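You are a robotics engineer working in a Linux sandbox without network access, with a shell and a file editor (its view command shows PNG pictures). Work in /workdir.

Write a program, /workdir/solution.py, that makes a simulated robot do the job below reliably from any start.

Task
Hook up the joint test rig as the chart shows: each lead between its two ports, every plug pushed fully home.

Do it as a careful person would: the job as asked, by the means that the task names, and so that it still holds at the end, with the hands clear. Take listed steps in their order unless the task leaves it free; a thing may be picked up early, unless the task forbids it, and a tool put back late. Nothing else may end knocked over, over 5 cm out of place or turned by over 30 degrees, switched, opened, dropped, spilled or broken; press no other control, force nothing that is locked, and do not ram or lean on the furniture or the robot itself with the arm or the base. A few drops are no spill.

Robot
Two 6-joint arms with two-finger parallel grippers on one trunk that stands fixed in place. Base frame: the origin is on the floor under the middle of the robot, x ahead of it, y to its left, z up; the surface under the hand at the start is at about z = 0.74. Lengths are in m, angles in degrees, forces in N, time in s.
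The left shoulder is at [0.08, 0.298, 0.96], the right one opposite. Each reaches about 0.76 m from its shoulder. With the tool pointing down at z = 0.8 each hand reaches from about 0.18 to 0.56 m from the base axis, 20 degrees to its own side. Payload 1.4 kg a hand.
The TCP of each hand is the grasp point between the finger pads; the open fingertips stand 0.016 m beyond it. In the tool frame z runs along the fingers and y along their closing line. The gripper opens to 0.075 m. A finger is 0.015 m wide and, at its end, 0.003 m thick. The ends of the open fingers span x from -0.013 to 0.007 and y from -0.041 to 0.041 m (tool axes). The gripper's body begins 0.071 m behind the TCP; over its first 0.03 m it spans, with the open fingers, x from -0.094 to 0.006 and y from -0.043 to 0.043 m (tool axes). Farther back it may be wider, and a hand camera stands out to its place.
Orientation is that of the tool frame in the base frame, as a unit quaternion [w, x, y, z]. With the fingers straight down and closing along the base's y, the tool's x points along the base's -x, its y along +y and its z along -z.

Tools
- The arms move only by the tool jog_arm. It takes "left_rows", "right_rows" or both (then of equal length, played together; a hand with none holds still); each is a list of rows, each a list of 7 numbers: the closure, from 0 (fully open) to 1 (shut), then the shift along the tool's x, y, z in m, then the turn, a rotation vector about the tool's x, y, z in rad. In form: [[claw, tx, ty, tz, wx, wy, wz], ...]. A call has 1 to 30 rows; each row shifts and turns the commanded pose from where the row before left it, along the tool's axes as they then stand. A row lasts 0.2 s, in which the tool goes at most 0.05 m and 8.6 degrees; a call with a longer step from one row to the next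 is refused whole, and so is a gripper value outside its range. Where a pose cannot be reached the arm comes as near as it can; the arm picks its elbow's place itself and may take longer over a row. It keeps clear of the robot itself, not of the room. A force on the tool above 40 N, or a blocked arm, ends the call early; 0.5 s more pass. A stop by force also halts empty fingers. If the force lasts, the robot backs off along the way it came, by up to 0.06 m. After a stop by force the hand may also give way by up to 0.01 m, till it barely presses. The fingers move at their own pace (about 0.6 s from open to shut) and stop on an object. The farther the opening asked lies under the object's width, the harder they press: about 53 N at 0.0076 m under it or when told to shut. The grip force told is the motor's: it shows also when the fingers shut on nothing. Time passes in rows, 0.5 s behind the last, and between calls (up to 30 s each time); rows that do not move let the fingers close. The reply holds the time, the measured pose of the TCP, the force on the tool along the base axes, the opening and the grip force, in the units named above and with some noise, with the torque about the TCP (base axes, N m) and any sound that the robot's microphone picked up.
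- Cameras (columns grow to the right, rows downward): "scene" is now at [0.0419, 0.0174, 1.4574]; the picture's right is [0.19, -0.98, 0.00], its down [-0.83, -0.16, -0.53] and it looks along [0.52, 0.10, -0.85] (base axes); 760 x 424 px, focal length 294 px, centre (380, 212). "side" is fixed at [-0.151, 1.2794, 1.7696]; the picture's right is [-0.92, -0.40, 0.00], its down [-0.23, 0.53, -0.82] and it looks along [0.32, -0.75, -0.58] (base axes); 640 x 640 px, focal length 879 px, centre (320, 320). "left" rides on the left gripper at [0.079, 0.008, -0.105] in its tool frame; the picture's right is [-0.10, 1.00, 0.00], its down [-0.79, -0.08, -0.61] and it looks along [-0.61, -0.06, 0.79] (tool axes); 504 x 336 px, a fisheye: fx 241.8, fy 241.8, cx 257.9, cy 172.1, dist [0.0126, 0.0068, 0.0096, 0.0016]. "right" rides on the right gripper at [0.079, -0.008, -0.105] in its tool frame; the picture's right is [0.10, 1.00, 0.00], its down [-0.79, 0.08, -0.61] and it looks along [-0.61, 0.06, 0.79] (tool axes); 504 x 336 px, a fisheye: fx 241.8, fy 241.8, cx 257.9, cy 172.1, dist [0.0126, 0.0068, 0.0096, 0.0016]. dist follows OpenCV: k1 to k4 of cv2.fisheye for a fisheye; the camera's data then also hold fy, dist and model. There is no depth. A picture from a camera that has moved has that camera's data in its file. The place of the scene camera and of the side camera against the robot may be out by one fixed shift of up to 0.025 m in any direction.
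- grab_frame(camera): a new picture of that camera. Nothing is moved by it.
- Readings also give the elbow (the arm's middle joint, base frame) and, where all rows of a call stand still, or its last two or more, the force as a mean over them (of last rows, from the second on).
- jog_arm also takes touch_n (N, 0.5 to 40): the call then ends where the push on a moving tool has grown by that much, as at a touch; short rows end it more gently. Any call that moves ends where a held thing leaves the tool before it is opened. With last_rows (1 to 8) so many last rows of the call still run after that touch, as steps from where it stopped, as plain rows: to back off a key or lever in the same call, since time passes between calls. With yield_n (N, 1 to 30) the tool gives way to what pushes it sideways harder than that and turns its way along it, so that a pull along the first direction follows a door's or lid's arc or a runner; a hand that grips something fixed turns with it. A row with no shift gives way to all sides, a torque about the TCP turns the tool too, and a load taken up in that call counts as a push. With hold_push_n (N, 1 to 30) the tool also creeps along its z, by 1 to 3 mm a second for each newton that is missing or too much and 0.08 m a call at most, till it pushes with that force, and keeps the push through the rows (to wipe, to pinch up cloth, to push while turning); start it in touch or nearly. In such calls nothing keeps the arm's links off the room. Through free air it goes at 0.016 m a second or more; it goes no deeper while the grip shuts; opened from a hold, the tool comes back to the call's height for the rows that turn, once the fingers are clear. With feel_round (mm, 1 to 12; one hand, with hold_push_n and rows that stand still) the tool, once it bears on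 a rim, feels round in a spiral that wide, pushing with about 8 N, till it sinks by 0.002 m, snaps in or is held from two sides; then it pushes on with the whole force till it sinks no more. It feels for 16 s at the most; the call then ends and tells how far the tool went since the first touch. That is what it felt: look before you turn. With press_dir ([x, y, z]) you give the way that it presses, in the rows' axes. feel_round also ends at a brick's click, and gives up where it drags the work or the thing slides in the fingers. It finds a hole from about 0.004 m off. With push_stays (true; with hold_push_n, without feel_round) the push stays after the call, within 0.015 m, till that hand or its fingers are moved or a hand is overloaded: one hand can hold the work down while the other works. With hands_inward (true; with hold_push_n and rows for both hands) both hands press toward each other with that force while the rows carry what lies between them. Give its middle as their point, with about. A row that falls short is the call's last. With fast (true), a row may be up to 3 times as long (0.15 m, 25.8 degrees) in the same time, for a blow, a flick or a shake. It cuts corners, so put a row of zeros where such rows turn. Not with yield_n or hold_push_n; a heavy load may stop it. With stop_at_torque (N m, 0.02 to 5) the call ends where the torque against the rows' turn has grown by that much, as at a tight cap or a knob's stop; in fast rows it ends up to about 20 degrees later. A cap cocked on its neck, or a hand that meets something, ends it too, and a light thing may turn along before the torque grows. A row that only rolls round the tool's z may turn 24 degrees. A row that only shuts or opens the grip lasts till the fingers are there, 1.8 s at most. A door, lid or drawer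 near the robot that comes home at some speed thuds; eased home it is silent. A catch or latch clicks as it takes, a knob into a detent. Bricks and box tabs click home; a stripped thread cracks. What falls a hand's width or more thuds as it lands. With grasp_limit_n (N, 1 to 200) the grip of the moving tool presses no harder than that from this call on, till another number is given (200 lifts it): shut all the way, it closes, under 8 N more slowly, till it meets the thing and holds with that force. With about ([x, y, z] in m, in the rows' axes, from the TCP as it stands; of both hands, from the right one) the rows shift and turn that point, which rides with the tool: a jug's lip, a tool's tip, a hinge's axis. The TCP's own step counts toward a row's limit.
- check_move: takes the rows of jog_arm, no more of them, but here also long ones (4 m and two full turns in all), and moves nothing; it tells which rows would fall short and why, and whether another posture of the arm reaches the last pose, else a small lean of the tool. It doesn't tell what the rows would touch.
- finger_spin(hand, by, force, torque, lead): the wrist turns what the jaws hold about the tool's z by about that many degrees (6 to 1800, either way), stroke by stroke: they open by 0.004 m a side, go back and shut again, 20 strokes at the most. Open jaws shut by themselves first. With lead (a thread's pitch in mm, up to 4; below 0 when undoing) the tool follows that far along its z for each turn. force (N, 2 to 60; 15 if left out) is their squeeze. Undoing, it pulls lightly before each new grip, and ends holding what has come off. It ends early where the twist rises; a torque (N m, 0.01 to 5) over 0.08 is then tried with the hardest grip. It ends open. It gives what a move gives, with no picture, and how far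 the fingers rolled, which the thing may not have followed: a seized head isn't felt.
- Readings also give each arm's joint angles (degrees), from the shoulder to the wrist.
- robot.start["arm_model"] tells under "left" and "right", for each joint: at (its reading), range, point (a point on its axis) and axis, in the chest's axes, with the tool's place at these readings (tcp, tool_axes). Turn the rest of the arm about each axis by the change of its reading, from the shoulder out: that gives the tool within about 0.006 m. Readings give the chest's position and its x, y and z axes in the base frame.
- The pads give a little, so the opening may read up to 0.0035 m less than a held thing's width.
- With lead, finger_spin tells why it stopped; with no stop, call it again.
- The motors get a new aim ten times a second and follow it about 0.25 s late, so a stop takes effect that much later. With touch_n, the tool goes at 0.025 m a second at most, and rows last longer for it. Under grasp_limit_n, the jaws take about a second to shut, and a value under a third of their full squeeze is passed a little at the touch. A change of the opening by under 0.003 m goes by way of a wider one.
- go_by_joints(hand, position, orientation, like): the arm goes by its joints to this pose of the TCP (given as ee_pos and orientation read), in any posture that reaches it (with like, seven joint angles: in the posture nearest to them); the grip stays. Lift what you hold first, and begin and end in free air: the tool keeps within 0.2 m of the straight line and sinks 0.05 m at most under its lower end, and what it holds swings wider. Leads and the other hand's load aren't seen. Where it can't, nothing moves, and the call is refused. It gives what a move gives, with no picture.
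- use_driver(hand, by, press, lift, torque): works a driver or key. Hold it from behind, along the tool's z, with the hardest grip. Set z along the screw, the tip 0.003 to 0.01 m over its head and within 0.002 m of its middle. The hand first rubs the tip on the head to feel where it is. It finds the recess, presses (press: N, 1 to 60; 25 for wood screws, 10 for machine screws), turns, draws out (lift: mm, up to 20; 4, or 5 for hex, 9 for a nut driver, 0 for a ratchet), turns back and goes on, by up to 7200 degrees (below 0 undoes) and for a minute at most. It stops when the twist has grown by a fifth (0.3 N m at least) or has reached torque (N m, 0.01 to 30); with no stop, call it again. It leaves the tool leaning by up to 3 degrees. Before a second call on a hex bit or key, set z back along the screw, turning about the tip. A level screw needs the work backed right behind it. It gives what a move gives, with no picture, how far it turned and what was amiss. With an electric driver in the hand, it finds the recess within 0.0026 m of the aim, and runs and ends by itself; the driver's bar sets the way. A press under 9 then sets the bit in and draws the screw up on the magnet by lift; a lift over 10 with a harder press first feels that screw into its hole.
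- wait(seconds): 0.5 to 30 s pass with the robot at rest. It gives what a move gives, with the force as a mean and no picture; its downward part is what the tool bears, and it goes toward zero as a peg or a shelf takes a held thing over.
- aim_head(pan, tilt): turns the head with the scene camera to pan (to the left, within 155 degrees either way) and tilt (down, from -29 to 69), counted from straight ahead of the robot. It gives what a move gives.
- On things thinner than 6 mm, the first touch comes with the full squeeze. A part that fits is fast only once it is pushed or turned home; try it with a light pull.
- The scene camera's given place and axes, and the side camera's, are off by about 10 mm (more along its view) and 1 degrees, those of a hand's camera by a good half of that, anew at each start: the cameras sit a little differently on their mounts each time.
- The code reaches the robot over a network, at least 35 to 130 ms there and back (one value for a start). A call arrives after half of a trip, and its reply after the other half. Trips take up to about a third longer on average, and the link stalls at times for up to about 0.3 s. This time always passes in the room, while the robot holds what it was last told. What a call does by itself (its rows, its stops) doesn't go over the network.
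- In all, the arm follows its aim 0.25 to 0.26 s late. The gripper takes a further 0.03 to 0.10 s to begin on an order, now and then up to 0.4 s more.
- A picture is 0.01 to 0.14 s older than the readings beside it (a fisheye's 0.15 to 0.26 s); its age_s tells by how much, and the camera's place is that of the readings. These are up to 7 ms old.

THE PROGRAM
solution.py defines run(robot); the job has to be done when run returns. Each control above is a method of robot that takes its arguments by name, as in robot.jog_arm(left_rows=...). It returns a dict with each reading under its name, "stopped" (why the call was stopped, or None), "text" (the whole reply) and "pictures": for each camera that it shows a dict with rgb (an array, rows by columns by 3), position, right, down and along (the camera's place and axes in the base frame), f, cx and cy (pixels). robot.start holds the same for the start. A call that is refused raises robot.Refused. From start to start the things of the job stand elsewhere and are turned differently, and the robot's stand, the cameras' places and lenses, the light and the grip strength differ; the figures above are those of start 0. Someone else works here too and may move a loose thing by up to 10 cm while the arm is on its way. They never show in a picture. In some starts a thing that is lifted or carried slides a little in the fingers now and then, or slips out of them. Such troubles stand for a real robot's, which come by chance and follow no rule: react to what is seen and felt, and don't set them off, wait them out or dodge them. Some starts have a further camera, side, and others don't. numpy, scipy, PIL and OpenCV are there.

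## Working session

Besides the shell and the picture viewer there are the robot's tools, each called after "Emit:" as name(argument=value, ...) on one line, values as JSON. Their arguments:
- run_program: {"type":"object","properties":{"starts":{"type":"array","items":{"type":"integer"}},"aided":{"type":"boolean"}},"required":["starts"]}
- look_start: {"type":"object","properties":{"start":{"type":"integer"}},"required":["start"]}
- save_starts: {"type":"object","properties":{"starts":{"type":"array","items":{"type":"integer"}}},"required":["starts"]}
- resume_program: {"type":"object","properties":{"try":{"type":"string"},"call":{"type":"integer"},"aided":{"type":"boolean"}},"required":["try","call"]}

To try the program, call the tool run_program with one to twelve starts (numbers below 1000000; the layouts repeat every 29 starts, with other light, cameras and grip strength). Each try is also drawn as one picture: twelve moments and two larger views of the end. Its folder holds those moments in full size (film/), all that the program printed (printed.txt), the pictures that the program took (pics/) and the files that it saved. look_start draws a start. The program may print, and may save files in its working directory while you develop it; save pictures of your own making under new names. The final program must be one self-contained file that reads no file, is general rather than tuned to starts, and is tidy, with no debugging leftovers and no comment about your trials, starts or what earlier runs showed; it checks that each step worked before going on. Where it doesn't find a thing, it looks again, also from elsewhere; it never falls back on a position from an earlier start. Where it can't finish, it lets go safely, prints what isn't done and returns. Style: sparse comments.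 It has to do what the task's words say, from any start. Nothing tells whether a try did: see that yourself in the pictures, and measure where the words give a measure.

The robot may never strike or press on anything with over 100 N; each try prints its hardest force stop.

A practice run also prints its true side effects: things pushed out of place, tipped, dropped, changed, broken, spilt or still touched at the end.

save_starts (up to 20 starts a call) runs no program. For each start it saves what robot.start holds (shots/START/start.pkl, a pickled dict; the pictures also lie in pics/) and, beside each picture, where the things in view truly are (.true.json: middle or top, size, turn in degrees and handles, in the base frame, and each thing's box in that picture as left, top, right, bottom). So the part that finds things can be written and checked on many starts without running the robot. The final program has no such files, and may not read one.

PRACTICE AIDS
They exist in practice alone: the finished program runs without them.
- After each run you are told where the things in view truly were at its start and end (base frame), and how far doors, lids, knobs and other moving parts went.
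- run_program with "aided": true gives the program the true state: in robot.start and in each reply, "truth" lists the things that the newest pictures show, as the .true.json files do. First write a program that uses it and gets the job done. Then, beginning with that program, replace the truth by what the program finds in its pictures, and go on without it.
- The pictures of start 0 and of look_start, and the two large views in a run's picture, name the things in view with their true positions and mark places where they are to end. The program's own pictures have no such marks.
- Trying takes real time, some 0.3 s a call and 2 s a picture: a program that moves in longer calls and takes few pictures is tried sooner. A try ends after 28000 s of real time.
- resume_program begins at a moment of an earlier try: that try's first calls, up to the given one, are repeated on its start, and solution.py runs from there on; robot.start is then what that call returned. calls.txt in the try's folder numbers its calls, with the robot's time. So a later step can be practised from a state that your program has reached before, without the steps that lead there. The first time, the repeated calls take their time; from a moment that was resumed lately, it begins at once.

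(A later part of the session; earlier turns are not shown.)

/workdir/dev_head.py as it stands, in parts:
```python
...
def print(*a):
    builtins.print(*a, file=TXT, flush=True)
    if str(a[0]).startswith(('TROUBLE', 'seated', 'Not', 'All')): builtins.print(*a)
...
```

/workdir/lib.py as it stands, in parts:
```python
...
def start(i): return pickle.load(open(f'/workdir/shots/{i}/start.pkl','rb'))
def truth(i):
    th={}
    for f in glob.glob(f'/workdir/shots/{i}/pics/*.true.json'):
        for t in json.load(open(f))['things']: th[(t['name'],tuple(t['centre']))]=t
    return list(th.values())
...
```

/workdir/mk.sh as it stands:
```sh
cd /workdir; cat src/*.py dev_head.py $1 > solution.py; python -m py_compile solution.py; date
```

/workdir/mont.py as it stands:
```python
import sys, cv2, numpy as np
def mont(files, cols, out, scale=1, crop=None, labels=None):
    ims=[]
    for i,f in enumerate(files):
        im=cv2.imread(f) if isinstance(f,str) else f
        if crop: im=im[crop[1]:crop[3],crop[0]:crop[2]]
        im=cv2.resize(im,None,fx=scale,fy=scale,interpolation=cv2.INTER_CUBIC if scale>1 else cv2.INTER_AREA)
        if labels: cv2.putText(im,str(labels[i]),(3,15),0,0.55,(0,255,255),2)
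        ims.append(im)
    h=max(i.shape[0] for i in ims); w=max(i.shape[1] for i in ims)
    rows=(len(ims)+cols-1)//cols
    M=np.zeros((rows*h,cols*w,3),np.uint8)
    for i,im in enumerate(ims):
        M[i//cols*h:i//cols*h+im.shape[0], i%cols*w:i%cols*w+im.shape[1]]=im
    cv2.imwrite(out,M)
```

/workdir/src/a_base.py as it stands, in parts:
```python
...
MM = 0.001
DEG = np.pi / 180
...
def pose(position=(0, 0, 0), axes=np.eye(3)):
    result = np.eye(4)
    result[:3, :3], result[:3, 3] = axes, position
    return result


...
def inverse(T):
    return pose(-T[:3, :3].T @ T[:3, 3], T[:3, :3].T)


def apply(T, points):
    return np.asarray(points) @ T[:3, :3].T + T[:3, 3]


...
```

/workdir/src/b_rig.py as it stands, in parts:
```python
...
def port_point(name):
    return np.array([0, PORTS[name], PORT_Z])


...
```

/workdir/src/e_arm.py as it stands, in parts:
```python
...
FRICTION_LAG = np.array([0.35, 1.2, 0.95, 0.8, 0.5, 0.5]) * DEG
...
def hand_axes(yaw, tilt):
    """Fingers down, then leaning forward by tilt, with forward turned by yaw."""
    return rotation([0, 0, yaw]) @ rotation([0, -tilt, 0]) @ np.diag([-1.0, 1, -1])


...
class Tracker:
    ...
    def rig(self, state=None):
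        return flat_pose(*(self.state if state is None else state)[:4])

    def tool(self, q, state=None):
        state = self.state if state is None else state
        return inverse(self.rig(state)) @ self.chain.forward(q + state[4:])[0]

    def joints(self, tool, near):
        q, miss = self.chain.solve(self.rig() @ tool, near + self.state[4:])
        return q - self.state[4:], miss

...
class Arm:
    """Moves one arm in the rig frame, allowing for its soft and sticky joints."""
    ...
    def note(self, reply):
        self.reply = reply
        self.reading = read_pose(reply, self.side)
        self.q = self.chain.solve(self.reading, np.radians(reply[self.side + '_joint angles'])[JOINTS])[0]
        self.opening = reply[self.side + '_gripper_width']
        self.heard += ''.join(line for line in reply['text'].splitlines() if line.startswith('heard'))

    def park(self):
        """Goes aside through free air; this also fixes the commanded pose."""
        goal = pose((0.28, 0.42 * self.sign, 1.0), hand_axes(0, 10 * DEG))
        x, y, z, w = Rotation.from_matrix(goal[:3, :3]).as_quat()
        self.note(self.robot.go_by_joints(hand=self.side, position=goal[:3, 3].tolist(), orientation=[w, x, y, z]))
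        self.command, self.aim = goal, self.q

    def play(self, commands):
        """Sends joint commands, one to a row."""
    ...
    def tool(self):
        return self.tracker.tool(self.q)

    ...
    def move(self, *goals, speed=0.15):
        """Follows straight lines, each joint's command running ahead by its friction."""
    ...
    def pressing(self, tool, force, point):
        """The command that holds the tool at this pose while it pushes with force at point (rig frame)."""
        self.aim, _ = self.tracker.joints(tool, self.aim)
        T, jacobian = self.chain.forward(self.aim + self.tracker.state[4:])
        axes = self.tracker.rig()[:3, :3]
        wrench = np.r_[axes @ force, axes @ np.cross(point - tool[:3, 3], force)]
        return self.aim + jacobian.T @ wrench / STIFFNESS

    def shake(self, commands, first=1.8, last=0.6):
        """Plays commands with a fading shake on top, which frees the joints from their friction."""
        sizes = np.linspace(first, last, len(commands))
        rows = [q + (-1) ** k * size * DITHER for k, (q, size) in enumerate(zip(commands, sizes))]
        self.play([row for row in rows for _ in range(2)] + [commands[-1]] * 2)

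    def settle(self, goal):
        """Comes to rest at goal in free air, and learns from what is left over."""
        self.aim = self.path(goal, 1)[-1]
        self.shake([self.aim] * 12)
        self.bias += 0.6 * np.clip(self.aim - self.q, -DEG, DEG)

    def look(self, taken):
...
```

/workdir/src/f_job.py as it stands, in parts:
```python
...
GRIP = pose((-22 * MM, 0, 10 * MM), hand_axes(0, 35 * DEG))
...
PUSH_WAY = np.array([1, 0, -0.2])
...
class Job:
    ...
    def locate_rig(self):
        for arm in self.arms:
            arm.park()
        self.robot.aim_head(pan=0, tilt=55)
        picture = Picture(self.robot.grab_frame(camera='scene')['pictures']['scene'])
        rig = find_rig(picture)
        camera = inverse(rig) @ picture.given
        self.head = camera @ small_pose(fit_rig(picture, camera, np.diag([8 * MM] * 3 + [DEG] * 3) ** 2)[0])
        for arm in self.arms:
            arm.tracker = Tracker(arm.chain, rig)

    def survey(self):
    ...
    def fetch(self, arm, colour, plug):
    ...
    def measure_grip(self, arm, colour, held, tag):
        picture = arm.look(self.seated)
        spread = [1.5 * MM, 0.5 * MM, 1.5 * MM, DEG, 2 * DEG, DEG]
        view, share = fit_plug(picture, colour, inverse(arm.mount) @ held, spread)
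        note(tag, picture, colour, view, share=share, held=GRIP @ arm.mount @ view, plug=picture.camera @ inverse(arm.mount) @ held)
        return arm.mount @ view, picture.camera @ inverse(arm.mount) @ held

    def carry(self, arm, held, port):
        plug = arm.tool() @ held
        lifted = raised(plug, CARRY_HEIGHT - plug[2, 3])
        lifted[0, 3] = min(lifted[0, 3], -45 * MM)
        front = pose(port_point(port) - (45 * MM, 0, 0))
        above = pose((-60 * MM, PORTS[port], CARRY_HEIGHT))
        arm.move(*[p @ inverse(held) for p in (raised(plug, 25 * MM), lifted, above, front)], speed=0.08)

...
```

View /workdir/start0/pics/000_scene.png

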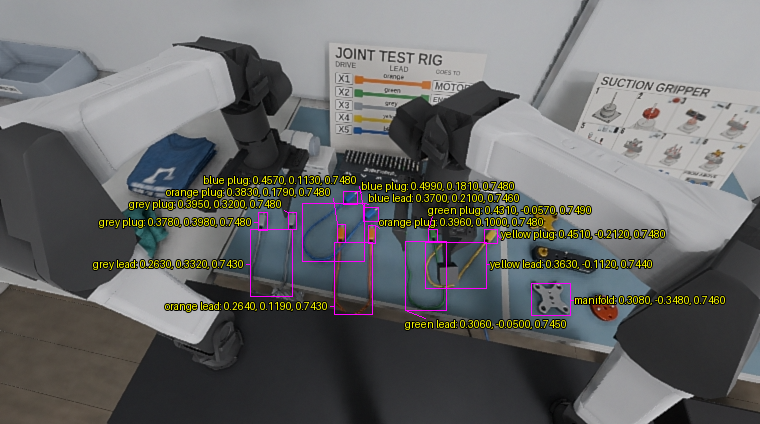

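View /workdir/v/a.png

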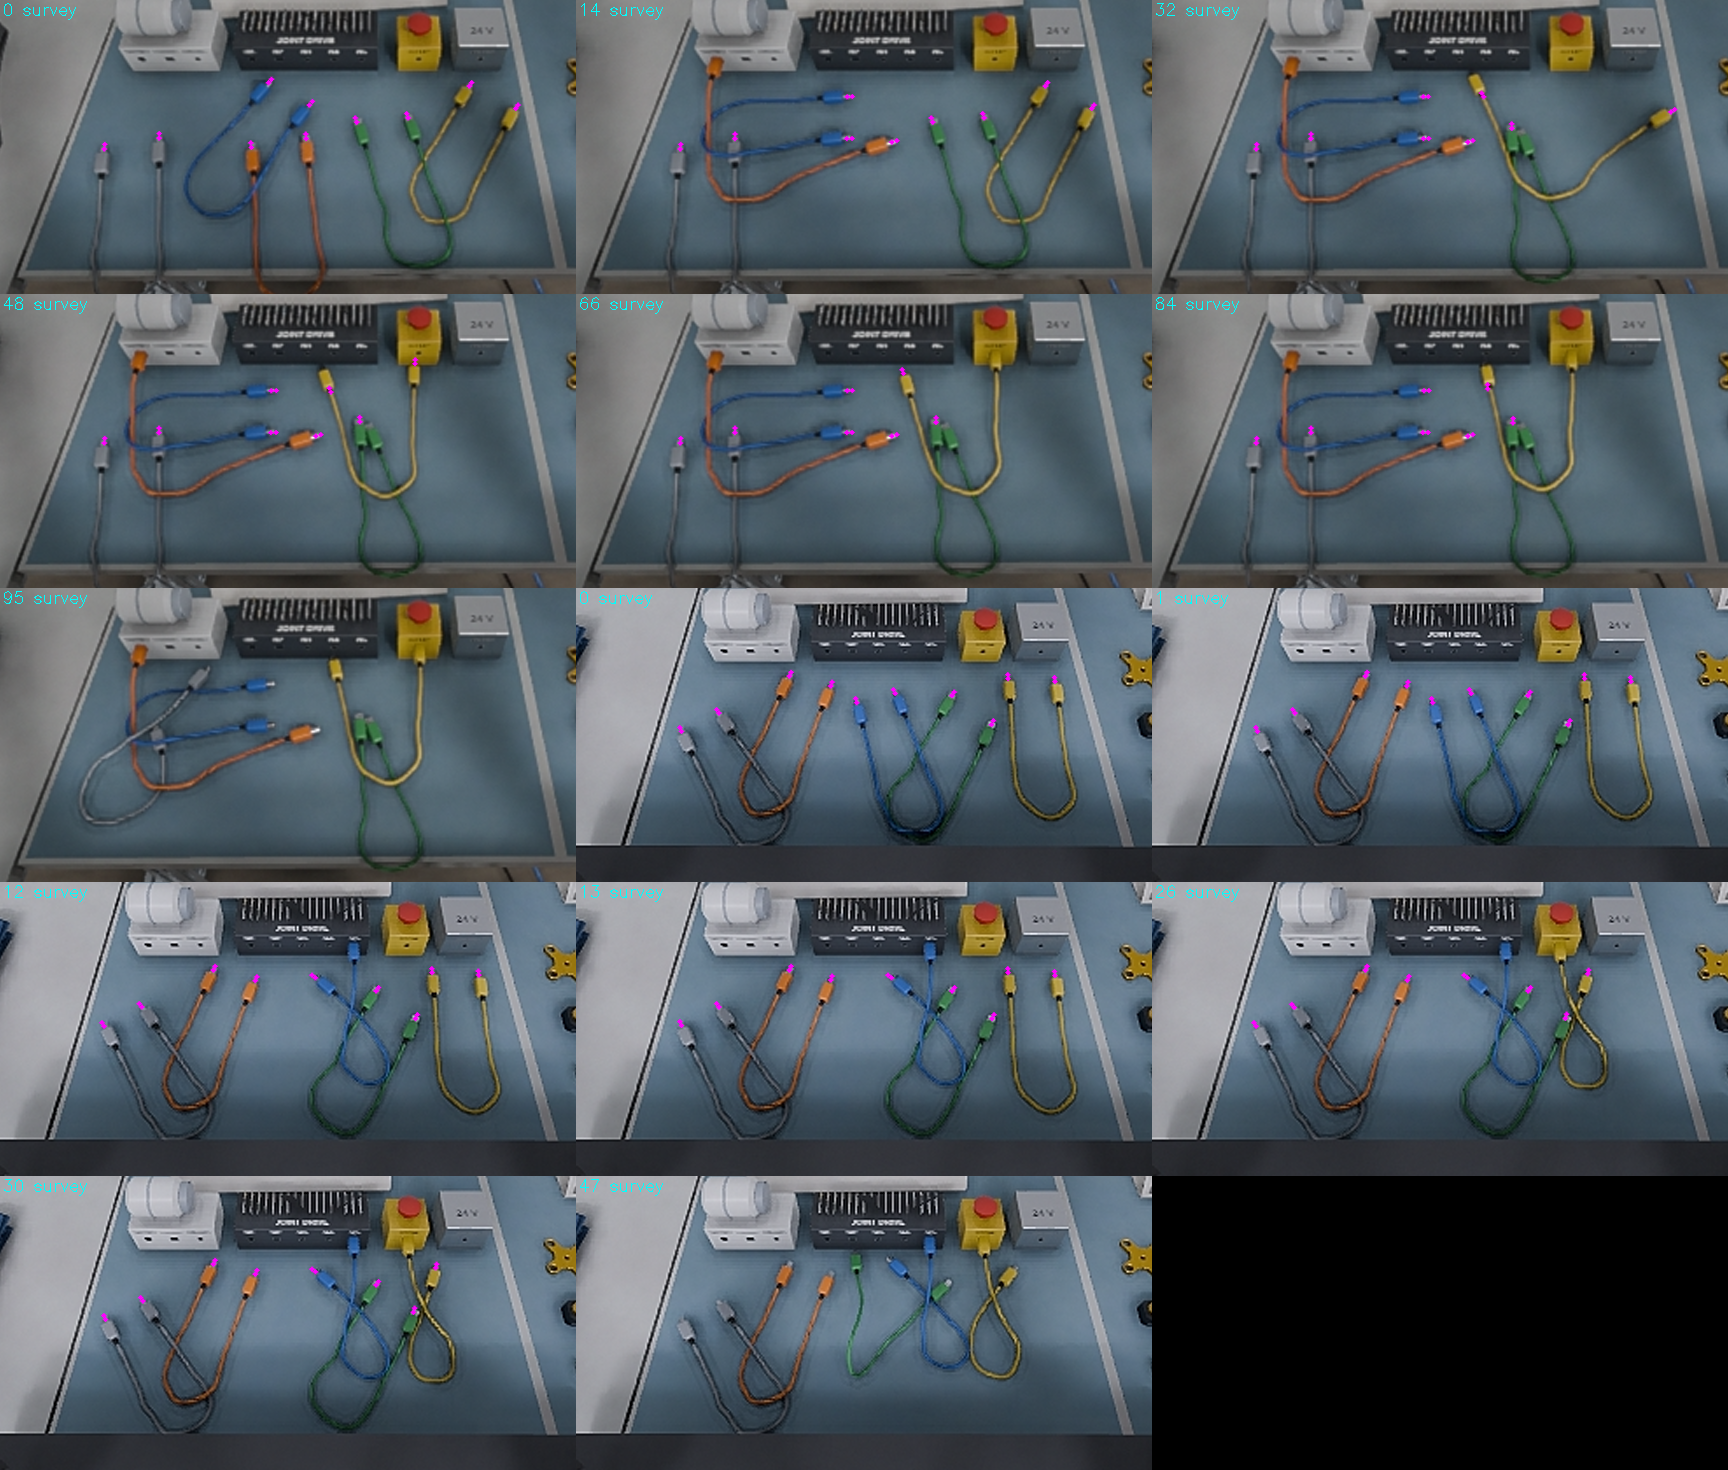

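```bash
cd /workdir && sed -i 's/fit_rig(picture, camera, np.diag(\[8 \* MM\] \* 3 + \[DEG\] \* 3) \*\* 2)\[0\]/fit_rig(picture, camera, np.diag([8 * MM] * 3 + [DEG] * 3) ** 2, np.zeros(6))[1]/' src/f_job.py && grep -n "fit_rig" src/f_job.py && cat > dev3.py <<'EOF'

def work(self):
    self.locate_rig()
    for arm, port in ((self.arms[0], 'X2'), (self.arms[1], 'STOP')):
        arm.claw = 0.7
        def at(x, y=0, z=0): return pose(port_point(port) + np.array([x, y, z + 40]) * MM) @ GRIP
        def J(*a): return arm.tracker.joints(at(*a), arm.aim)[0]
        arm.move(at(-90)); arm.bias[:] = 0
        arm.settle(at(-90)); arm.bias[:] = 0
        print(arm.side, 'q', arm.q / DEG, 'dq/dx', (J(-60) - J(-70)) / DEG)
        def step(tag, q, rows=2):
            before = arm.q
            arm.play([q] * rows); arm.aim = q
            print(tag, 'lag', (q - arm.q) / DEG, 'moved', (arm.q - before) / DEG, 'pos', ((arm.tool() @ inverse(GRIP))[:3, 3] - port_point(port)) / MM)
        for x in range(-87, -29, 3): step(f'f{x}', J(x))
        step('wait', J(-30), 10); step('wait', J(-30), 10)
        for y in range(1, 10): step(f'y{y}', J(-30, y))
        for y in range(8, -6, -1): step(f'y{y}', J(-30, y))
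        for x in range(-34, -72, -4): step(f'b{x}', J(x, -5))
        arm.park()
Job.work = work
EOF
sh mk.sh dev3.py
```

```text
33:        self.head = camera @ small_pose(fit_rig(picture, camera, np.diag([8 * MM] * 3 + [DEG] * 3) ** 2, np.zeros(6))[1])
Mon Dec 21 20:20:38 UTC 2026
```

Emit:
run_program(starts=[5,6])

```text
start 5: the program ran to its end; ended at 148 s after 120 calls; force stops 0; side effects: none; picture: runs/013_start5/film.png
truly, at the start (base frame, m): orange lead middle [0.309, 0.165, 0.745]; orange plug middle [0.44, 0.166, 0.748], turned -107.0 degrees; orange plug middle [0.421, 0.094, 0.748], turned -106.0 degrees; green lead middle [0.271, -0.07, 0.744]; green plug middle [0.405, -0.106, 0.748], turned -121.0 degrees; green plug middle [0.352, -0.166, 0.748], turned -118.0 degrees; grey lead middle [0.256, 0.208, 0.744]; grey plug middle [0.34, 0.312, 0.748], turned -55.0 degrees; grey plug middle [0.372, 0.256, 0.749], turned -49.0 degrees; yellow lead middle [0.307, -0.245, 0.744]; yellow plug middle [0.436, -0.214, 0.748], turned -94.0 degrees; yellow plug middle [0.431, -0.293, 0.748], turned -94.0 degrees; blue lead middle [0.279, -0.031, 0.747]; blue plug middle [0.391, 0.04, 0.748], turned -75.0 degrees; blue plug middle [0.407, -0.027, 0.749], turned -70.0 degrees; manifold middle [0.258, -0.448, 0.746], turned -80.0 degrees
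truly, at the end (base frame, m): orange lead middle [0.309, 0.165, 0.745]; orange plug middle [0.44, 0.166, 0.748], turned -107.0 degrees; orange plug middle [0.421, 0.094, 0.748], turned -106.0 degrees; green lead middle [0.271, -0.07, 0.744]; green plug middle [0.405, -0.106, 0.748], turned -121.0 degrees; green plug middle [0.352, -0.166, 0.748], turned -118.0 degrees; grey lead middle [0.256, 0.208, 0.744]; grey plug middle [0.34, 0.312, 0.748], turned -55.0 degrees; grey plug middle [0.372, 0.256, 0.749], turned -49.0 degrees; yellow lead middle [0.307, -0.245, 0.744]; yellow plug middle [0.436, -0.214, 0.748], turned -94.0 degrees; yellow plug middle [0.431, -0.293, 0.748], turned -94.0 degrees; blue lead middle [0.279, -0.031, 0.747]; blue plug middle [0.391, 0.04, 0.748], turned -75.0 degrees; blue plug middle [0.407, -0.027, 0.749], turned -70.0 degrees; manifold middle [0.258, -0.448, 0.746], turned -80.0 degrees

start 6: the program ran to its end; ended at 144 s after 120 calls; force stops 0; side effects: none; picture: runs/013_start6/film.png
truly, at the start (base frame, m): orange lead middle [0.27, 0.127, 0.745]; orange plug middle [0.379, 0.179, 0.748], turned -85.0 degrees; orange plug middle [0.411, 0.111, 0.748], turned -87.0 degrees; green lead middle [0.362, -0.035, 0.744]; green plug middle [0.49, 0.002, 0.748], turned -92.0 degrees; green plug middle [0.488, -0.078, 0.748], turned -92.0 degrees; grey lead middle [0.301, 0.218, 0.745]; grey plug middle [0.424, 0.286, 0.748], turned -73.0 degrees; grey plug middle [0.425, 0.2, 0.748], turned -80.0 degrees; yellow lead middle [0.346, -0.337, 0.744]; yellow plug middle [0.448, -0.252, 0.748], turned -68.0 degrees; yellow plug middle [0.478, -0.326, 0.748], turned -68.0 degrees; blue lead middle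 [0.355, 0.106, 0.744]; blue plug middle [0.494, 0.104, 0.748], turned -103.0 degrees; blue plug middle [0.461, 0.049, 0.748], turned -98.0 degrees; manifold middle [0.308, -0.448, 0.746], turned -80.0 degrees
truly, at the end (base frame, m): orange lead middle [0.27, 0.127, 0.745]; orange plug middle [0.379, 0.179, 0.748], turned -85.0 degrees; orange plug middle [0.411, 0.111, 0.748], turned -87.0 degrees; green lead middle [0.362, -0.035, 0.744]; green plug middle [0.49, 0.002, 0.748], turned -92.0 degrees; green plug middle [0.488, -0.078, 0.748], turned -92.0 degrees; grey lead middle [0.301, 0.218, 0.745]; grey plug middle [0.424, 0.286, 0.748], turned -73.0 degrees; grey plug middle [0.425, 0.2, 0.748], turned -80.0 degrees; yellow lead middle [0.346, -0.337, 0.744]; yellow plug middle [0.448, -0.252, 0.748], turned -68.0 degrees; yellow plug middle [0.478, -0.326, 0.748], turned -68.0 degrees; blue lead middle [0.355, 0.106, 0.744]; blue plug middle [0.494, 0.104, 0.748], turned -103.0 degrees; blue plug middle [0.461, 0.049, 0.748], turned -98.0 degrees; manifold middle [0.308, -0.448, 0.746], turned -80.0 degrees
```

```bash
cd /workdir && cat runs/013_start5/log.txt | cut -c1-140; head -24 runs/013_start6/log.txt | cut -c1-140
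```

```text
left q [ 41.51  23.29 117.16  12.15 112.36  35.79] dq/dx [-0.96  1.35 -2.06  0.38 -0.46 -0.9 ]
f-87 lag [-0.01  0.02 -0.55  0.24 -0.04  0.06] moved [-0.13 -0.03  0.1  -0.1  -0.03 -0.  ] pos [-89.     1.85  37.73]
f-84 lag [-0.23  0.48 -1.12  0.32 -0.08 -0.28] moved [-0.09 -0.06 -0.01 -0.01 -0.1   0.04] pos [-88.6    1.96  38.12]
f-81 lag [-0.46  0.73 -0.94  0.24 -0.25 -0.51] moved [-0.08  0.14 -0.76  0.16  0.03 -0.06] pos [-85.14  -0.17  40.86]
f-78 lag [-0.43  1.17 -1.24  0.46 -0.42 -0.61] moved [-0.33 -0.04 -0.28 -0.14  0.02 -0.19] pos [-81.78   0.37  42.9 ]
f-75 lag [-0.5   1.05 -1.15  0.64 -0.57 -0.6 ] moved [-0.23  0.51 -0.69 -0.1   0.02 -0.29] pos [-77.94  -0.43  43.09]
f-72 lag [-0.38  1.06 -0.79  0.41 -0.65 -0.67] moved [-0.42  0.39 -0.96  0.33 -0.06 -0.21] pos [-73.21  -0.46  44.74]
f-69 lag [-0.54  0.87 -0.82  0.53 -0.79 -0.7 ] moved [-0.13  0.59 -0.57 -0.02 -0.   -0.25] pos [-70.81  -1.06  43.54]
f-66 lag [-0.52  1.09 -0.92  0.59 -0.75 -0.65] moved [-0.32  0.19 -0.51  0.05 -0.18 -0.32] pos [-67.7   -1.1   44.69]
f-63 lag [-0.36  1.16 -0.67  0.32 -0.66 -0.5 ] moved [-0.44  0.33 -0.87  0.38 -0.22 -0.42] pos [-63.6   -0.7   46.09]
f-60 lag [-0.51  1.19 -0.82  0.4  -0.73 -0.64] moved [-0.13  0.38 -0.47  0.04 -0.07 -0.12] pos [-61.6   -1.2   45.69]
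f-57 lag [-0.48  1.26 -0.78  0.3  -0.72 -0.62] moved [-0.31  0.34 -0.67  0.23 -0.15 -0.29] pos [-58.5   -1.1   46.29]
f-54 lag [-0.57  1.01 -0.46  0.12 -0.88 -0.8 ] moved [-0.19  0.67 -0.96  0.31  0.03 -0.08] pos [-55.    -1.83  45.99]
f-51 lag [-0.61  1.18 -0.87  0.34 -0.71 -0.77] moved [-0.23  0.24 -0.24 -0.07 -0.3  -0.29] pos [-53.51  -1.7   45.34]
f-48 lag [-0.45  1.13 -0.8   0.47 -0.69 -0.59] moved [-0.42  0.47 -0.73  0.01 -0.15 -0.43] pos [-49.2   -1.2   45.59]
f-45 lag [-0.58  1.27 -1.03  0.52 -0.75 -0.71] moved [-0.14  0.28 -0.43  0.1  -0.07 -0.13] pos [-47.4   -1.4   45.59]
f-42 lag [-0.5   1.17 -0.92  0.54 -0.71 -0.64] moved [-0.34  0.52 -0.78  0.14 -0.17 -0.32] pos [-43.7   -1.3   45.49]
f-39 lag [-0.5   1.19 -0.79  0.49 -0.77 -0.6 ] moved [-0.26  0.41 -0.8   0.21 -0.07 -0.27] pos [-40.08  -1.6   46.33]
f-36 lag [-0.47  0.97 -0.74  0.51 -0.78 -0.59] moved [-0.29  0.65 -0.73  0.15 -0.11 -0.25] pos [-37.    -1.26  44.99]
f-33 lag [-0.43  1.12 -0.7   0.5  -0.72 -0.54] moved [-0.29  0.28 -0.73  0.19 -0.18 -0.29] pos [-33.48  -1.5   46.33]
f-30 lag [-0.29  1.27 -0.73  0.33 -0.59 -0.44] moved [-0.39  0.28 -0.67  0.36 -0.26 -0.33] pos [-30.5   -0.5   46.99]
wait lag [-0.3   1.22 -0.61  0.19 -0.69 -0.44] moved [ 0.01  0.05 -0.12  0.13  0.1  -0.  ] pos [-30.3   -0.36  47.09]
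wait lag [-0.24  1.23 -0.61  0.24 -0.59 -0.51] moved [-0.06 -0.01  0.   -0.05 -0.09  0.07] pos [-30.    -0.36  47.19]
y1 lag [-0.36  1.05 -0.31  0.04 -0.72 -0.49] moved [ 0.01  0.06 -0.1   0.09  0.07 -0.12] pos [-29.8   -0.26  47.19]
y2 lag [-0.34  0.98 -0.2   0.01 -0.71 -0.47] moved [-0.14 -0.04  0.08 -0.08 -0.07 -0.13] pos [-29.4    0.64  47.19]
y3 lag [-0.36  0.85  0.07 -0.21 -0.63 -0.42] moved [-0.09  0.02 -0.08  0.11 -0.13 -0.16] pos [-29.21   1.    47.14]
y4 lag [-0.34  0.74  0.21 -0.24 -0.62 -0.4 ] moved [-0.13 -0.01  0.04 -0.08 -0.07 -0.12] pos [-28.71   1.8   47.04]
y5 lag [-0.45  0.64  0.38 -0.34 -0.67 -0.5 ] moved [-0.01 -0.01  0.02 -0.01 -0.01 -0.01] pos [-28.71   1.9   47.04]
y6 lag [-0.46  0.5   0.59 -0.48 -0.77 -0.49] moved [-0.11  0.03 -0.03  0.02  0.04 -0.11] pos [-28.21   2.83  46.94]
y7 lag [-0.5   0.34  0.9  -0.79 -0.75 -0.69] moved [-0.07  0.06 -0.13  0.2  -0.08  0.09] pos [-28.14   3.17  46.79]
y8 lag [-0.54  0.23  1.08 -0.87 -0.77 -0.73] moved [-0.07 -0.    0.01 -0.03 -0.04 -0.07] pos [-27.84   3.57  46.79]
y9 lag [-0.58  0.14  1.2  -0.89 -0.76 -0.65] moved [-0.08 -0.02  0.07 -0.09 -0.07 -0.19] pos [-27.64   4.03  46.69]
y8 lag [-0.43  0.3   0.91 -0.71 -0.68 -0.51] moved [-0.04 -0.05  0.11 -0.07 -0.02 -0.03] pos [-27.74   4.43  46.59]
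y7 lag [-0.31  0.4   0.72 -0.58 -0.62 -0.4 ] moved [ 0.    0.01  0.01 -0.02  0.   -0.  ] pos [-27.74   4.43  46.49]
y6 lag [-0.17  0.48  0.6  -0.6  -0.5  -0.3 ] moved [-0.03  0.03 -0.07  0.13 -0.07  0.01] pos [-27.86   4.53  46.35]
y5 lag [-0.07  0.58  0.4  -0.47 -0.45 -0.22] moved [ 0.02  0.01  0.01 -0.01  0.01  0.02] pos [-27.96   4.43  46.25]
y4 lag [-0.02  0.66  0.23 -0.37 -0.42 -0.17] moved [ 0.06  0.03 -0.02  0.01  0.03  0.06] pos [-28.16   4.03  46.15]
y3 lag [ 0.01  0.8  -0.07 -0.08 -0.43  0.01] moved [ 0.09 -0.02  0.11 -0.18  0.07 -0.07] pos [-28.34   3.6   46.09]
y2 lag [ 0.03  0.91 -0.19 -0.06 -0.42  0.03] moved [ 0.09  0.   -0.06  0.09  0.05  0.09] pos [-28.64   3.    46.29]
y1 lag [ 0.08  1.01 -0.37  0.05 -0.37  0.19] moved [ 0.06  0.01 -0.02  0.01  0.   -0.06] pos [-28.84   2.56  46.29]
y0 lag [ 0.13  0.95 -0.46  0.21 -0.35  0.23] moved [ 0.07  0.17 -0.1  -0.05  0.04  0.07] pos [-28.74   1.86  45.59]
y-1 lag [ 0.24  1.03 -0.58  0.29 -0.29  0.34] moved [-0.01  0.03 -0.07  0.04 -0.   -0.  ] pos [-28.54   1.76  45.69]
y-2 lag [ 0.38  1.16 -0.51  0.19 -0.13  0.45] moved [-0.02 -0.02 -0.26  0.21 -0.1  -0.  ] pos [-27.94   1.13  46.79]
y-3 lag [ 0.49  1.08 -0.8   0.49 -0.02  0.52] moved [-0.    0.19  0.09 -0.18 -0.06  0.03] pos [-28.26   1.13  45.05]
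y-4 lag [ 0.58  1.17 -0.85  0.5   0.05  0.72] moved [ 0.03  0.02 -0.14  0.11 -0.02 -0.09] pos [-28.06   0.69  45.45]
y-5 lag [ 0.53  1.3  -1.07  0.57 -0.    0.56] moved [ 0.16 -0.01  0.03  0.05  0.11  0.26] pos [-28.86  -0.07  45.35]
b-34 lag [ 0.38  0.7  -0.06  0.22  0.1   0.39] moved [ 0.49  0.02 -0.09  0.11  0.06  0.48] pos [-30.76  -3.74  45.55]
b-38 lag [0.37 0.13 0.8  0.12 0.16 0.53] moved [ 0.35  0.01  0.06 -0.13  0.11  0.18] pos [-31.94  -6.1   45.49]
b-42 lag [ 0.4  -0.39  1.08 -0.2   0.42  0.5 ] moved [ 0.32 -0.05  0.62  0.09 -0.08  0.35] pos [-36.84  -6.21  42.16]
b-46 lag [ 0.39 -0.9   1.   -0.43  0.55  0.43] moved [ 0.36 -0.05  0.97  0.02  0.04  0.41] pos [-43.27  -5.05  37.29]
b-50 lag [ 0.31 -1.46  1.28 -0.56  0.82  0.44] moved [ 0.44  0.01  0.59 -0.07 -0.1   0.32] pos [-48.15  -6.32  34.11]
b-54 lag [ 0.36 -1.56  0.99 -0.78  0.88  0.48] moved [ 0.32 -0.46  1.15  0.03  0.12  0.3 ] pos [-54.44  -4.26  31.51]
b-58 lag [ 0.31 -1.72  1.4  -1.06  0.83  0.3 ] moved [ 0.43 -0.39  0.45  0.11  0.22  0.52] pos [-57.74  -5.32  32.11]
b-62 lag [ 0.27 -1.69  1.29 -1.19  0.73  0.37] moved [ 0.41 -0.57  0.95 -0.04  0.28  0.29] pos [-62.66  -4.49  31.67]
b-66 lag [ 0.43 -1.51  1.03 -1.05  0.81  0.52] moved [ 0.23 -0.72  1.09 -0.29  0.1   0.22] pos [-66.66  -3.19  31.87]
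b-70 lag [ 0.5  -1.53  0.9  -1.12  0.91  0.64] moved [ 0.31 -0.52  0.93 -0.07  0.08  0.24] pos [-71.4   -2.19  30.99]
right q [ 27.05  11.92 133.83   2.74 105.    22.66] dq/dx [-0.74  1.63 -2.22  0.43 -0.4  -0.65]
f-87 lag [-0.22  0.38 -0.85 -0.05 -0.04 -0.28] moved [-0.18 -0.04  0.08 -0.08 -0.07 -0.05] pos [-92.15  -1.01  37.83]
f-84 lag [-0.42  0.78 -1.22  0.12 -0.25 -0.39] moved [-0.05  0.09 -0.26 -0.08  0.07 -0.11] pos [-90.2   -0.71  38.82]
f-81 lag [-0.57  0.95 -1.05  0.12 -0.4  -0.58] moved [-0.09  0.33 -0.81  0.08  0.02 -0.03] pos [-85.94   0.69  40.86]
f-78 lag [-0.58  1.02 -1.24  0.33 -0.48 -0.66] moved [-0.24  0.42 -0.45 -0.11 -0.05 -0.12] pos [-83.12   0.45  40.81]
f-75 lag [-0.37  1.16 -1.1   0.58 -0.47 -0.5 ] moved [-0.45  0.35 -0.79 -0.14 -0.13 -0.37] pos [-77.54   0.15  42.99]
f-72 lag [-0.49  1.02 -1.    0.73 -0.59 -0.57] moved [-0.12  0.63 -0.75 -0.04 -0.01 -0.14] pos [-73.81   1.05  43.04]
f-69 lag [-0.54  1.12 -1.05  0.78 -0.65 -0.59] moved [-0.18  0.39 -0.6   0.07 -0.06 -0.18] pos [-70.8    1.25  43.59]
f-66 lag [-0.53  1.08 -1.06  0.88 -0.82 -0.65] moved [-0.23  0.53 -0.65  0.02  0.05 -0.14] pos [-67.38   0.88  43.63]
f-63 lag [-0.35  1.22 -1.09  0.81 -0.72 -0.49] moved [-0.41  0.35 -0.63  0.19 -0.22 -0.35] pos [-64.18  -0.12  44.23]
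f-60 lag [-0.42  1.18 -1.16  0.81 -0.71 -0.58] moved [-0.15  0.54 -0.6   0.14 -0.12 -0.1 ] pos [-61.9    0.18  43.59]
f-57 lag [-0.46  1.31 -1.47  0.98 -0.73 -0.62] moved [-0.17  0.36 -0.36 -0.03 -0.09 -0.15] pos [-60.    -0.02  43.19]
f-54 lag [-0.49  1.12 -1.28  1.08 -0.79 -0.62] moved [-0.18  0.68 -0.87  0.05 -0.06 -0.18] pos [-55.88   0.58  43.23]
f-51 lag [-0.42  1.35 -1.37  0.91 -0.88 -0.64] moved [-0.29  0.26 -0.6   0.33 -0.02 -0.16] pos [-53.28  -0.49  44.03]
f-48 lag [-0.45  1.23 -1.16  0.68 -0.58 -0.66] moved [-0.17  0.6  -0.9   0.38 -0.41 -0.16] pos [-50.41   0.81  43.84]
f-45 lag [-0.45  1.14 -1.06  0.69 -0.58 -0.66] moved [-0.2   0.59 -0.79  0.16 -0.11 -0.18] pos [-47.01   1.01  43.74]
f-42 lag [-0.48  1.23 -1.06  0.69 -0.63 -0.66] moved [-0.17  0.4  -0.7   0.17 -0.05 -0.17] pos [-43.8    1.21  44.49]
f-39 lag [-0.44  1.01 -1.03  0.79 -0.54 -0.55] moved [-0.23  0.71 -0.73  0.07 -0.2  -0.29] pos [-40.71   1.25  43.34]
f-36 lag [-0.45  1.16 -1.26  0.98 -0.58 -0.53] moved [-0.18  0.34 -0.48  0.   -0.06 -0.18] pos [-38.1    1.05  43.59]
f-33 lag [-0.47  1.2  -1.12  0.94 -0.55 -0.66] moved [-0.18  0.45 -0.85  0.23 -0.13 -0.04] pos [-34.38   1.64  44.53]
f-30 lag [-0.24  1.13 -1.2   1.01 -0.38 -0.49] moved [-0.41  0.56 -0.65  0.12 -0.27 -0.33] pos [-31.3    0.34  43.79]
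wait lag [-0.24  1.08 -1.05  0.78 -0.45 -0.49] moved [ 0.    0.06 -0.15  0.23  0.07 -0.  ] pos [-31.31   0.11  43.74]
wait lag [-0.24  1.08 -1.05  0.87 -0.52 -0.57] moved [-0.   -0.    0.   -0.09  0.07  0.09] pos [-30.9    0.07  43.99]
y1 lag [-0.09  0.93 -0.98  0.89 -0.37 -0.35] moved [-0.    0.23 -0.18  0.05 -0.07 -0.09] pos [-30.51   0.41  43.24]
y2 lag [ 0.03  1.   -1.09  0.95 -0.31 -0.26] moved [ 0.04 -0.    0.    0.01  0.02  0.03] pos [-30.61   0.61  43.24]
y3 lag [ 0.12  1.03 -1.05  0.9  -0.26 -0.18] moved [ 0.06  0.04 -0.15  0.12  0.03  0.05] pos [-30.31   1.11  43.54]
y4 lag [ 0.2   1.09 -1.07  0.88 -0.18  0.  ] moved [ 0.07  0.01 -0.1   0.09  0.   -0.06] pos [-30.21   1.65  43.84]
y5 lag [ 0.3   1.18 -1.12  0.86 -0.12  0.09] moved [ 0.04 -0.02 -0.06  0.09  0.02  0.04] pos [-30.21   1.95  44.14]
y6 lag [ 0.29  1.17 -1.01  0.78 -0.1   0.2 ] moved [ 0.16  0.09 -0.23  0.15  0.05  0.02] pos [-29.91   3.18  44.44]
y7 lag [ 0.41  1.15 -0.98  0.65  0.01  0.27] moved [ 0.03  0.09 -0.15  0.2  -0.03  0.05] pos [-30.04   3.48  44.19]
y8 lag [ 0.63  1.19 -0.88  0.59  0.24  0.43] moved [-0.07  0.03 -0.21  0.13 -0.14 -0.03] pos [-29.24   3.72  44.79]
y9 lag [ 0.76  1.26 -0.99  0.66  0.31  0.55] moved [ 0.01  0.01 -0.01  0.01  0.01  0.01] pos [-29.24   3.82  44.79]
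y8 lag [ 0.61  1.16 -0.84  0.57  0.22  0.41] moved [ 0.01  0.02 -0.04  0.01  0.    0.01] pos [-29.14   3.92  44.79]
y7 lag [ 0.48  1.09 -0.7   0.48  0.16  0.3 ] moved [-0.02 -0.   -0.02  0.02 -0.01 -0.02] pos [-29.04   3.82  44.89]
y6 lag [ 0.36  0.95 -0.51  0.37 -0.01  0.23] moved [-0.03  0.06 -0.07  0.04  0.09 -0.05] pos [-28.74   3.38  44.79]
y5 lag [ 0.22  0.88 -0.4   0.3  -0.09  0.1 ] moved [0. 0. 0. 0. 0. 0.] pos [-28.74   3.38  44.79]
y4 lag [ 0.07  0.75 -0.23  0.23 -0.17 -0.03] moved [ 0.    0.05 -0.05 -0.    0.    0.  ] pos [-28.54   3.48  44.69]
y3 lag [ 0.03  0.71 -0.17  0.19 -0.23 -0.18] moved [-0.11 -0.03  0.05 -0.03 -0.03  0.02] pos [-28.44   2.75  44.69]
y2 lag [-0.03  0.64 -0.06  0.14 -0.26 -0.23] moved [-0.09 -0.    0.01 -0.02 -0.05 -0.07] pos [-28.24   2.25  44.69]
y1 lag [-0.1   0.63  0.08 -0.01 -0.32 -0.4 ] moved [-0.08 -0.06 -0.03  0.08 -0.01  0.04] pos [-28.04   1.71  45.09]
y0 lag [-0.21  0.55  0.2  -0.07 -0.39 -0.49] moved [-0.04  0.   -0.   -0.01 -0.02 -0.03] pos [-27.94   1.51  45.09]
y-1 lag [-0.32  0.5   0.31 -0.14 -0.41 -0.48] moved [-0.04 -0.01 -0.   -0.   -0.05 -0.14] pos [-27.84   1.35  45.19]
y-2 lag [-0.46  0.44  0.38 -0.17 -0.49 -0.6 ] moved [-0.01 -0.01  0.04 -0.04 -0.   -0.01] pos [-27.94   1.25  45.09]
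y-3 lag [-0.43  0.32  0.47 -0.14 -0.47 -0.57] moved [-0.18  0.05  0.02 -0.1  -0.1  -0.15] pos [-27.44   0.25  44.79]
y-4 lag [-0.4   0.2   0.64 -0.29 -0.41 -0.57] moved [-0.19  0.05 -0.06  0.08 -0.14 -0.14] pos [-27.16  -0.75  44.55]
y-5 lag [-0.42  0.18  0.67 -0.36 -0.56 -0.67] moved [-0.12 -0.05  0.08  0.    0.07 -0.02] pos [-27.16  -2.02  44.55]
b-34 lag [-0.21 -0.41  0.95 -0.48 -0.37 -0.45] moved [ 0.03 -0.07  0.69 -0.13 -0.06 -0.01] pos [-30.94  -3.12  41.46]
b-38 lag [-0.09 -1.03  1.   -0.79 -0.28 -0.22] moved [ 0.13 -0.03  0.9   0.06  0.05 -0.02] pos [-36.99  -4.74  36.74]
b-42 lag [ 0.07 -1.55  0.85 -0.85 -0.14 -0.08] moved [ 0.1  -0.13  1.1  -0.18 -0.01  0.07] pos [-43.22  -6.47  32.17]
b-46 lag [ 0.19 -1.32  0.95 -1.05 -0.07  0.16] moved [ 0.14 -0.89  0.83 -0.03  0.08 -0.02] pos [-46.5   -7.04  34.01]
b-50 lag [ 0.38 -1.3   1.01 -1.19  0.07  0.3 ] moved [ 0.07 -0.67  0.87 -0.07  0.    0.08] pos [-50.32  -8.04  34.17]
b-54 lag [ 0.52 -1.48  0.95 -1.05  0.23  0.5 ] moved [ 0.13 -0.48  0.98 -0.35 -0.01  0.03] pos [-54.44  -8.7   32.91]
b-58 lag [ 0.48 -1.5   1.17 -1.08  0.3   0.58] moved [ 0.32 -0.64  0.69 -0.17  0.08  0.17] pos [-57.32  -7.63  33.97]
b-62 lag [ 0.44 -1.3   1.04 -1.25  0.47  0.6 ] moved [ 0.32 -0.86  1.03 -0.02 -0.02  0.22] pos [-62.54  -7.27  34.31]
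b-66 lag [ 0.53 -1.15  0.77 -1.17  0.66  0.62] moved [ 0.2  -0.81  1.17 -0.25 -0.04  0.22] pos [-67.66  -7.73  33.97]
b-70 lag [ 0.48 -1.08  0.64 -1.07  0.77  0.66] moved [ 0.35 -0.73  1.01 -0.26  0.05  0.22] pos [-72.16  -7.16  33.97]
left q [ 34.84  25.27 114.59  10.77 109.04  29.57] dq/dx [-0.79  1.5  -2.37  0.65 -0.4  -0.71]
f-87 lag [-0.11  0.42 -1.1   0.14  0.01 -0.09] moved [-0.17 -0.03  0.05 -0.06 -0.05 -0.04] pos [-92.12   2.44  37.43]
f-84 lag [-0.24  0.8  -1.18  0.4  -0.08 -0.33] moved [-0.13  0.05 -0.58 -0.11 -0.04  0.01] pos [-88.23   0.81  40.32]
f-81 lag [-0.44  1.11 -0.95  0.47 -0.25 -0.63] moved [-0.05  0.13 -0.91  0.09  0.04  0.06] pos [-83.63  -1.81  44.15]
f-78 lag [-0.22  1.23 -1.23  0.66 -0.19 -0.66] moved [-0.47  0.32 -0.39 -0.03 -0.18 -0.2 ] pos [-80.54  -0.04  43.85]
f-75 lag [-0.2   1.06 -1.    0.77 -0.42 -0.65] moved [-0.28  0.61 -0.92  0.06  0.11 -0.23] pos [-75.79  -0.07  44.24]
f-72 lag [-0.36  1.05 -1.02  0.87 -0.53 -0.66] moved [-0.08  0.44 -0.67  0.08 -0.02 -0.22] pos [-73.07  -1.11  44.39]
f-69 lag [-0.34  1.13 -1.12  0.9  -0.51 -0.64] moved [-0.27  0.37 -0.6   0.15 -0.14 -0.24] pos [-70.27  -0.81  44.49]
f-66 lag [-0.35  1.25 -1.21  0.87 -0.52 -0.65] moved [-0.22  0.33 -0.62  0.22 -0.12 -0.2 ] pos [-67.67  -0.71  44.89]
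f-63 lag [-0.3   1.25 -1.12  0.79 -0.49 -0.61] moved [-0.28  0.45 -0.81  0.28 -0.15 -0.26] pos [-64.28  -0.61  45.29]
f-60 lag [-0.32  1.36 -1.12  0.68 -0.49 -0.62] moved [-0.22  0.34 -0.72  0.32 -0.12 -0.2 ] pos [-61.47  -0.61  45.99]
f-57 lag [-0.26  1.16 -0.8   0.51 -0.59 -0.67] moved [-0.29  0.66 -1.05  0.38 -0.02 -0.16] pos [-57.37  -0.44  45.99]
f-54 lag [-0.33  1.25 -0.9   0.5  -0.62 -0.73] moved [-0.16  0.36 -0.63  0.22 -0.08 -0.14] pos [-54.98  -0.64  46.19]
f-51 lag [-0.36  1.23 -0.95  0.57 -0.63 -0.76] moved [-0.19  0.48 -0.69  0.15 -0.1  -0.17] pos [-52.17  -0.84  45.89]
f-48 lag [-0.33  1.35 -0.89  0.4  -0.61 -0.73] moved [-0.26  0.34 -0.81  0.39 -0.13 -0.23] pos [-49.07  -0.64  46.88]
f-45 lag [-0.29  1.09 -0.85  0.53 -0.51 -0.62] moved [-0.25  0.72 -0.8   0.1  -0.21 -0.31] pos [-45.89  -0.78  45.34]
f-42 lag [-0.4   1.43 -1.21  0.64 -0.61 -0.68] moved [-0.11  0.13 -0.4   0.13 -0.01 -0.13] pos [-44.07  -0.78  46.29]
f-39 lag [-0.4   1.32 -0.99  0.53 -0.61 -0.69] moved [-0.21  0.58 -0.99  0.35 -0.11 -0.19] pos [-40.47  -1.18  46.49]
f-36 lag [-0.32  1.42 -1.24  0.69 -0.57 -0.62] moved [-0.29  0.37 -0.53  0.09 -0.15 -0.26] pos [-37.77  -0.38  46.29]
f-33 lag [-0.26  1.26 -1.01  0.72 -0.61 -0.65] moved [-0.27  0.63 -1.01  0.22 -0.06 -0.15] pos [-33.46  -0.44  46.43]
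f-30 lag [-0.26  1.33 -0.97  0.62 -0.61 -0.65] moved [-0.21  0.41 -0.83  0.36 -0.11 -0.18] pos [-30.46  -0.44  47.03]
wait lag [-0.23  1.31 -0.94  0.62 -0.6  -0.63] moved [-0.03  0.02 -0.04  0.01 -0.01 -0.02] pos [-30.26  -0.34  47.03]
wait lag [-0.21  1.28 -0.84  0.56 -0.58 -0.61] moved [-0.02  0.03 -0.1   0.06 -0.01 -0.02] pos [-29.96  -0.34  47.23]
y1 lag [-0.26  1.11 -0.61  0.48 -0.61 -0.65] moved [-0.07  0.07 -0.06 -0.03 -0.04 -0.06] pos [-29.46  -0.04  47.03]
```

```bash
cd /workdir && cat > dev4.py <<'EOF'

def creep(self, goal, gain=0.7):
    self.lag = self.lag + gain * (self.aim - self.q)
    before = self.aim
    self.aim = self.tracker.joints(goal, before)[0]
    self.play([before + (self.aim - before) * k + self.lag for k in (0.4, 0.8, 1)])
Arm.creep = creep

def pecks(self, arm, colour, held, port, n):
    rnd = np.random.default_rng(1)
    target = port_point(port) - (10.5 * MM, 0, 0)
    radial = target - apply(inverse(arm.tracker.rig()), arm.chain.points[0])
    phi = np.arctan2(radial[1], radial[0])
    way = np.array([1, -np.sign(phi) * np.tan(max(0, 22 * DEG - abs(phi))), 0])
    print('way', way)
    def rel(): return ((arm.tool() @ held)[:3, 3] - port_point(port)) / MM
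    for k in range(n):
        r, a = 2.6 * np.sqrt(rnd.random()), rnd.random() * 2 * np.pi
        aside = np.array([0, r * np.cos(a), r * np.sin(a)]) * MM
        def at(d): return pose(target + aside + d * MM * way) @ inverse(held)
        def command(depth, force):
            plug = pose(port_point(port) + aside + (depth, 0, 0))
            return arm.pressing(plug @ inverse(held), force * PUSH_WAY, apply(plug, [6 * MM, 0, 0]))
        arm.move(at(-24), speed=0.05)
        if k % 4 == 0: h2 = self.measure_grip(arm, colour, held, 'ready')[0]
        dq = arm.tracker.joints(at(-20), arm.aim)[0] - arm.tracker.joints(at(-24), arm.aim)[0]
        arm.lag = FRICTION_LAG * np.sign(dq)
        trace = []
        for i, d in enumerate((-18, -14, -10, -7, -4, -2)):
            arm.creep(at(d), 0.7 if i else 0); trace.append(rel() - (target + aside + d * MM * way - port_point(port)) / MM)
            if i == 2: arm.look(self.seated)
        arm.creep(at(2), 0.5)
        land = rel()
        lag = arm.lag
        arm.play([command(-7 * MM, f) + lag for f in (1, 2, 3, 4, 5, 5)]); pushed = rel()
        shaken = pushed
        if pushed[0] < -7.5:
            arm.shake([command(-5 * MM, f) for f in (5, 5, 6, 6, 7, 7)], 1.0, 0.8); shaken = rel()
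        seen = self.measure_grip(arm, colour, held, 'in')
        print('PECK', port, 'aim', aside[1:] / MM, 'land', land, 'push', pushed, 'shake', shaken, 'seen', (seen[1][:3, 3] - port_point(port)) / MM, 'trace', np.array(trace)[:, 1:].T.round(1).tolist())
        arm.play([command(-14 * MM, f) for f in (3, 1, -1, -2, -2, -2, 0)])

PLAN = {5: (1, 'yellow', 'STOP', 0), 0: (0, 'orange', 'MOTOR', 1), 6: (0, 'green', 'X2', 1), 9: (0, 'grey', 'BRAKE', 1), 16: (1, 'blue', 'X5', 0)}
def work(self):
    import os
    side, colour, port, which = PLAN[int(os.environ.get('START', START))]
    self.locate_rig()
    picture, loose = self.survey(); note('survey', picture, loose=loose)
    plug = sorted([p for c, p in loose if c == colour], key=lambda p: p[1, 3])[which]
    arm = self.arms[side]
    arm.claw = 0.5
    arm.move(pose((-0.2, 0.12 * arm.sign, 0.14), hand_axes(0, 15 * DEG))); arm.look(())
    arm.move(pose((-0.1, 0.12 * arm.sign, 0.1), hand_axes(0, 35 * DEG))); arm.look(())
    held = self.fetch(arm, colour, plug)
    self.carry(arm, held, port)
    pecks(self, arm, colour, held, port, 24)
Job.work = work
def which_start(robot):
    import glob
    p = robot.start['left_ee_pos']
    return min(KEYS, key=lambda k: np.abs(np.array(KEYS[k]) - np.r_[robot.start['left_ee_pos'], robot.start['right_ee_pos']]).sum())
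_run2 = run
def run(robot):
    global START
    START = which_start(robot); _run2(robot)
EOF
python - <<'EOF'
from lib import *
K={i:np.r_[start(i)['left_ee_pos'],start(i)['right_ee_pos']].round(4).tolist() for i in (0,5,6,9,16)}
print(K)
open('dev4.py','a').write(f'KEYS = {K}\n')
for i in (9,16): print(i,[(t['name'],t['centre']) for t in truth(i) if 'plug' in t['name']])
EOF
sh mk.sh dev4.py
```

```text
{0: [0.2893, 0.2714, 0.9845, 0.2684, -0.0296, 0.986], 5: [0.2953, 0.1584, 0.9848, 0.3164, -0.1047, 0.9857], 6: [0.3036, 0.1346, 0.9852, 0.2419, -0.1183, 1.0252], 9: [0.3512, 0.2467, 0.985, 0.2635, -0.0628, 1.0068], 16: [0.2987, 0.1481, 0.985, 0.2556, -0.0942, 1.0075]}
9 [('orange plug', [0.47, 0.283, 0.748]), ('orange plug', [0.489, 0.205, 0.748]), ('green plug', [0.492, 0.019, 0.748]), ('green plug', [0.466, -0.057, 0.748]), ('grey plug', [0.352, 0.326, 0.748]), ('grey plug', [0.377, 0.237, 0.749]), ('yellow plug', [0.41, -0.016, 0.749]), ('yellow plug', [0.399, -0.091, 0.748]), ('blue plug', [0.469, 0.145, 0.749]), ('blue plug', [0.42, 0.078, 0.748])]
16 [('orange plug', [0.449, 0.195, 0.749]), ('orange plug', [0.407, 0.149, 0.748]), ('green plug', [0.389, 0.04, 0.749]), ('green plug', [0.423, -0.032, 0.748]), ('grey plug', [0.458, 0.342, 0.748]), ('grey plug', [0.474, 0.28, 0.748]), ('yellow plug', [0.496, -0.217, 0.748]), ('yellow plug', [0.51, -0.296, 0.748]), ('blue plug', [0.492, 0.054, 0.748]), ('blue plug', [0.491, -0.026, 0.748])]
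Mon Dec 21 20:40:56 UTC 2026
```

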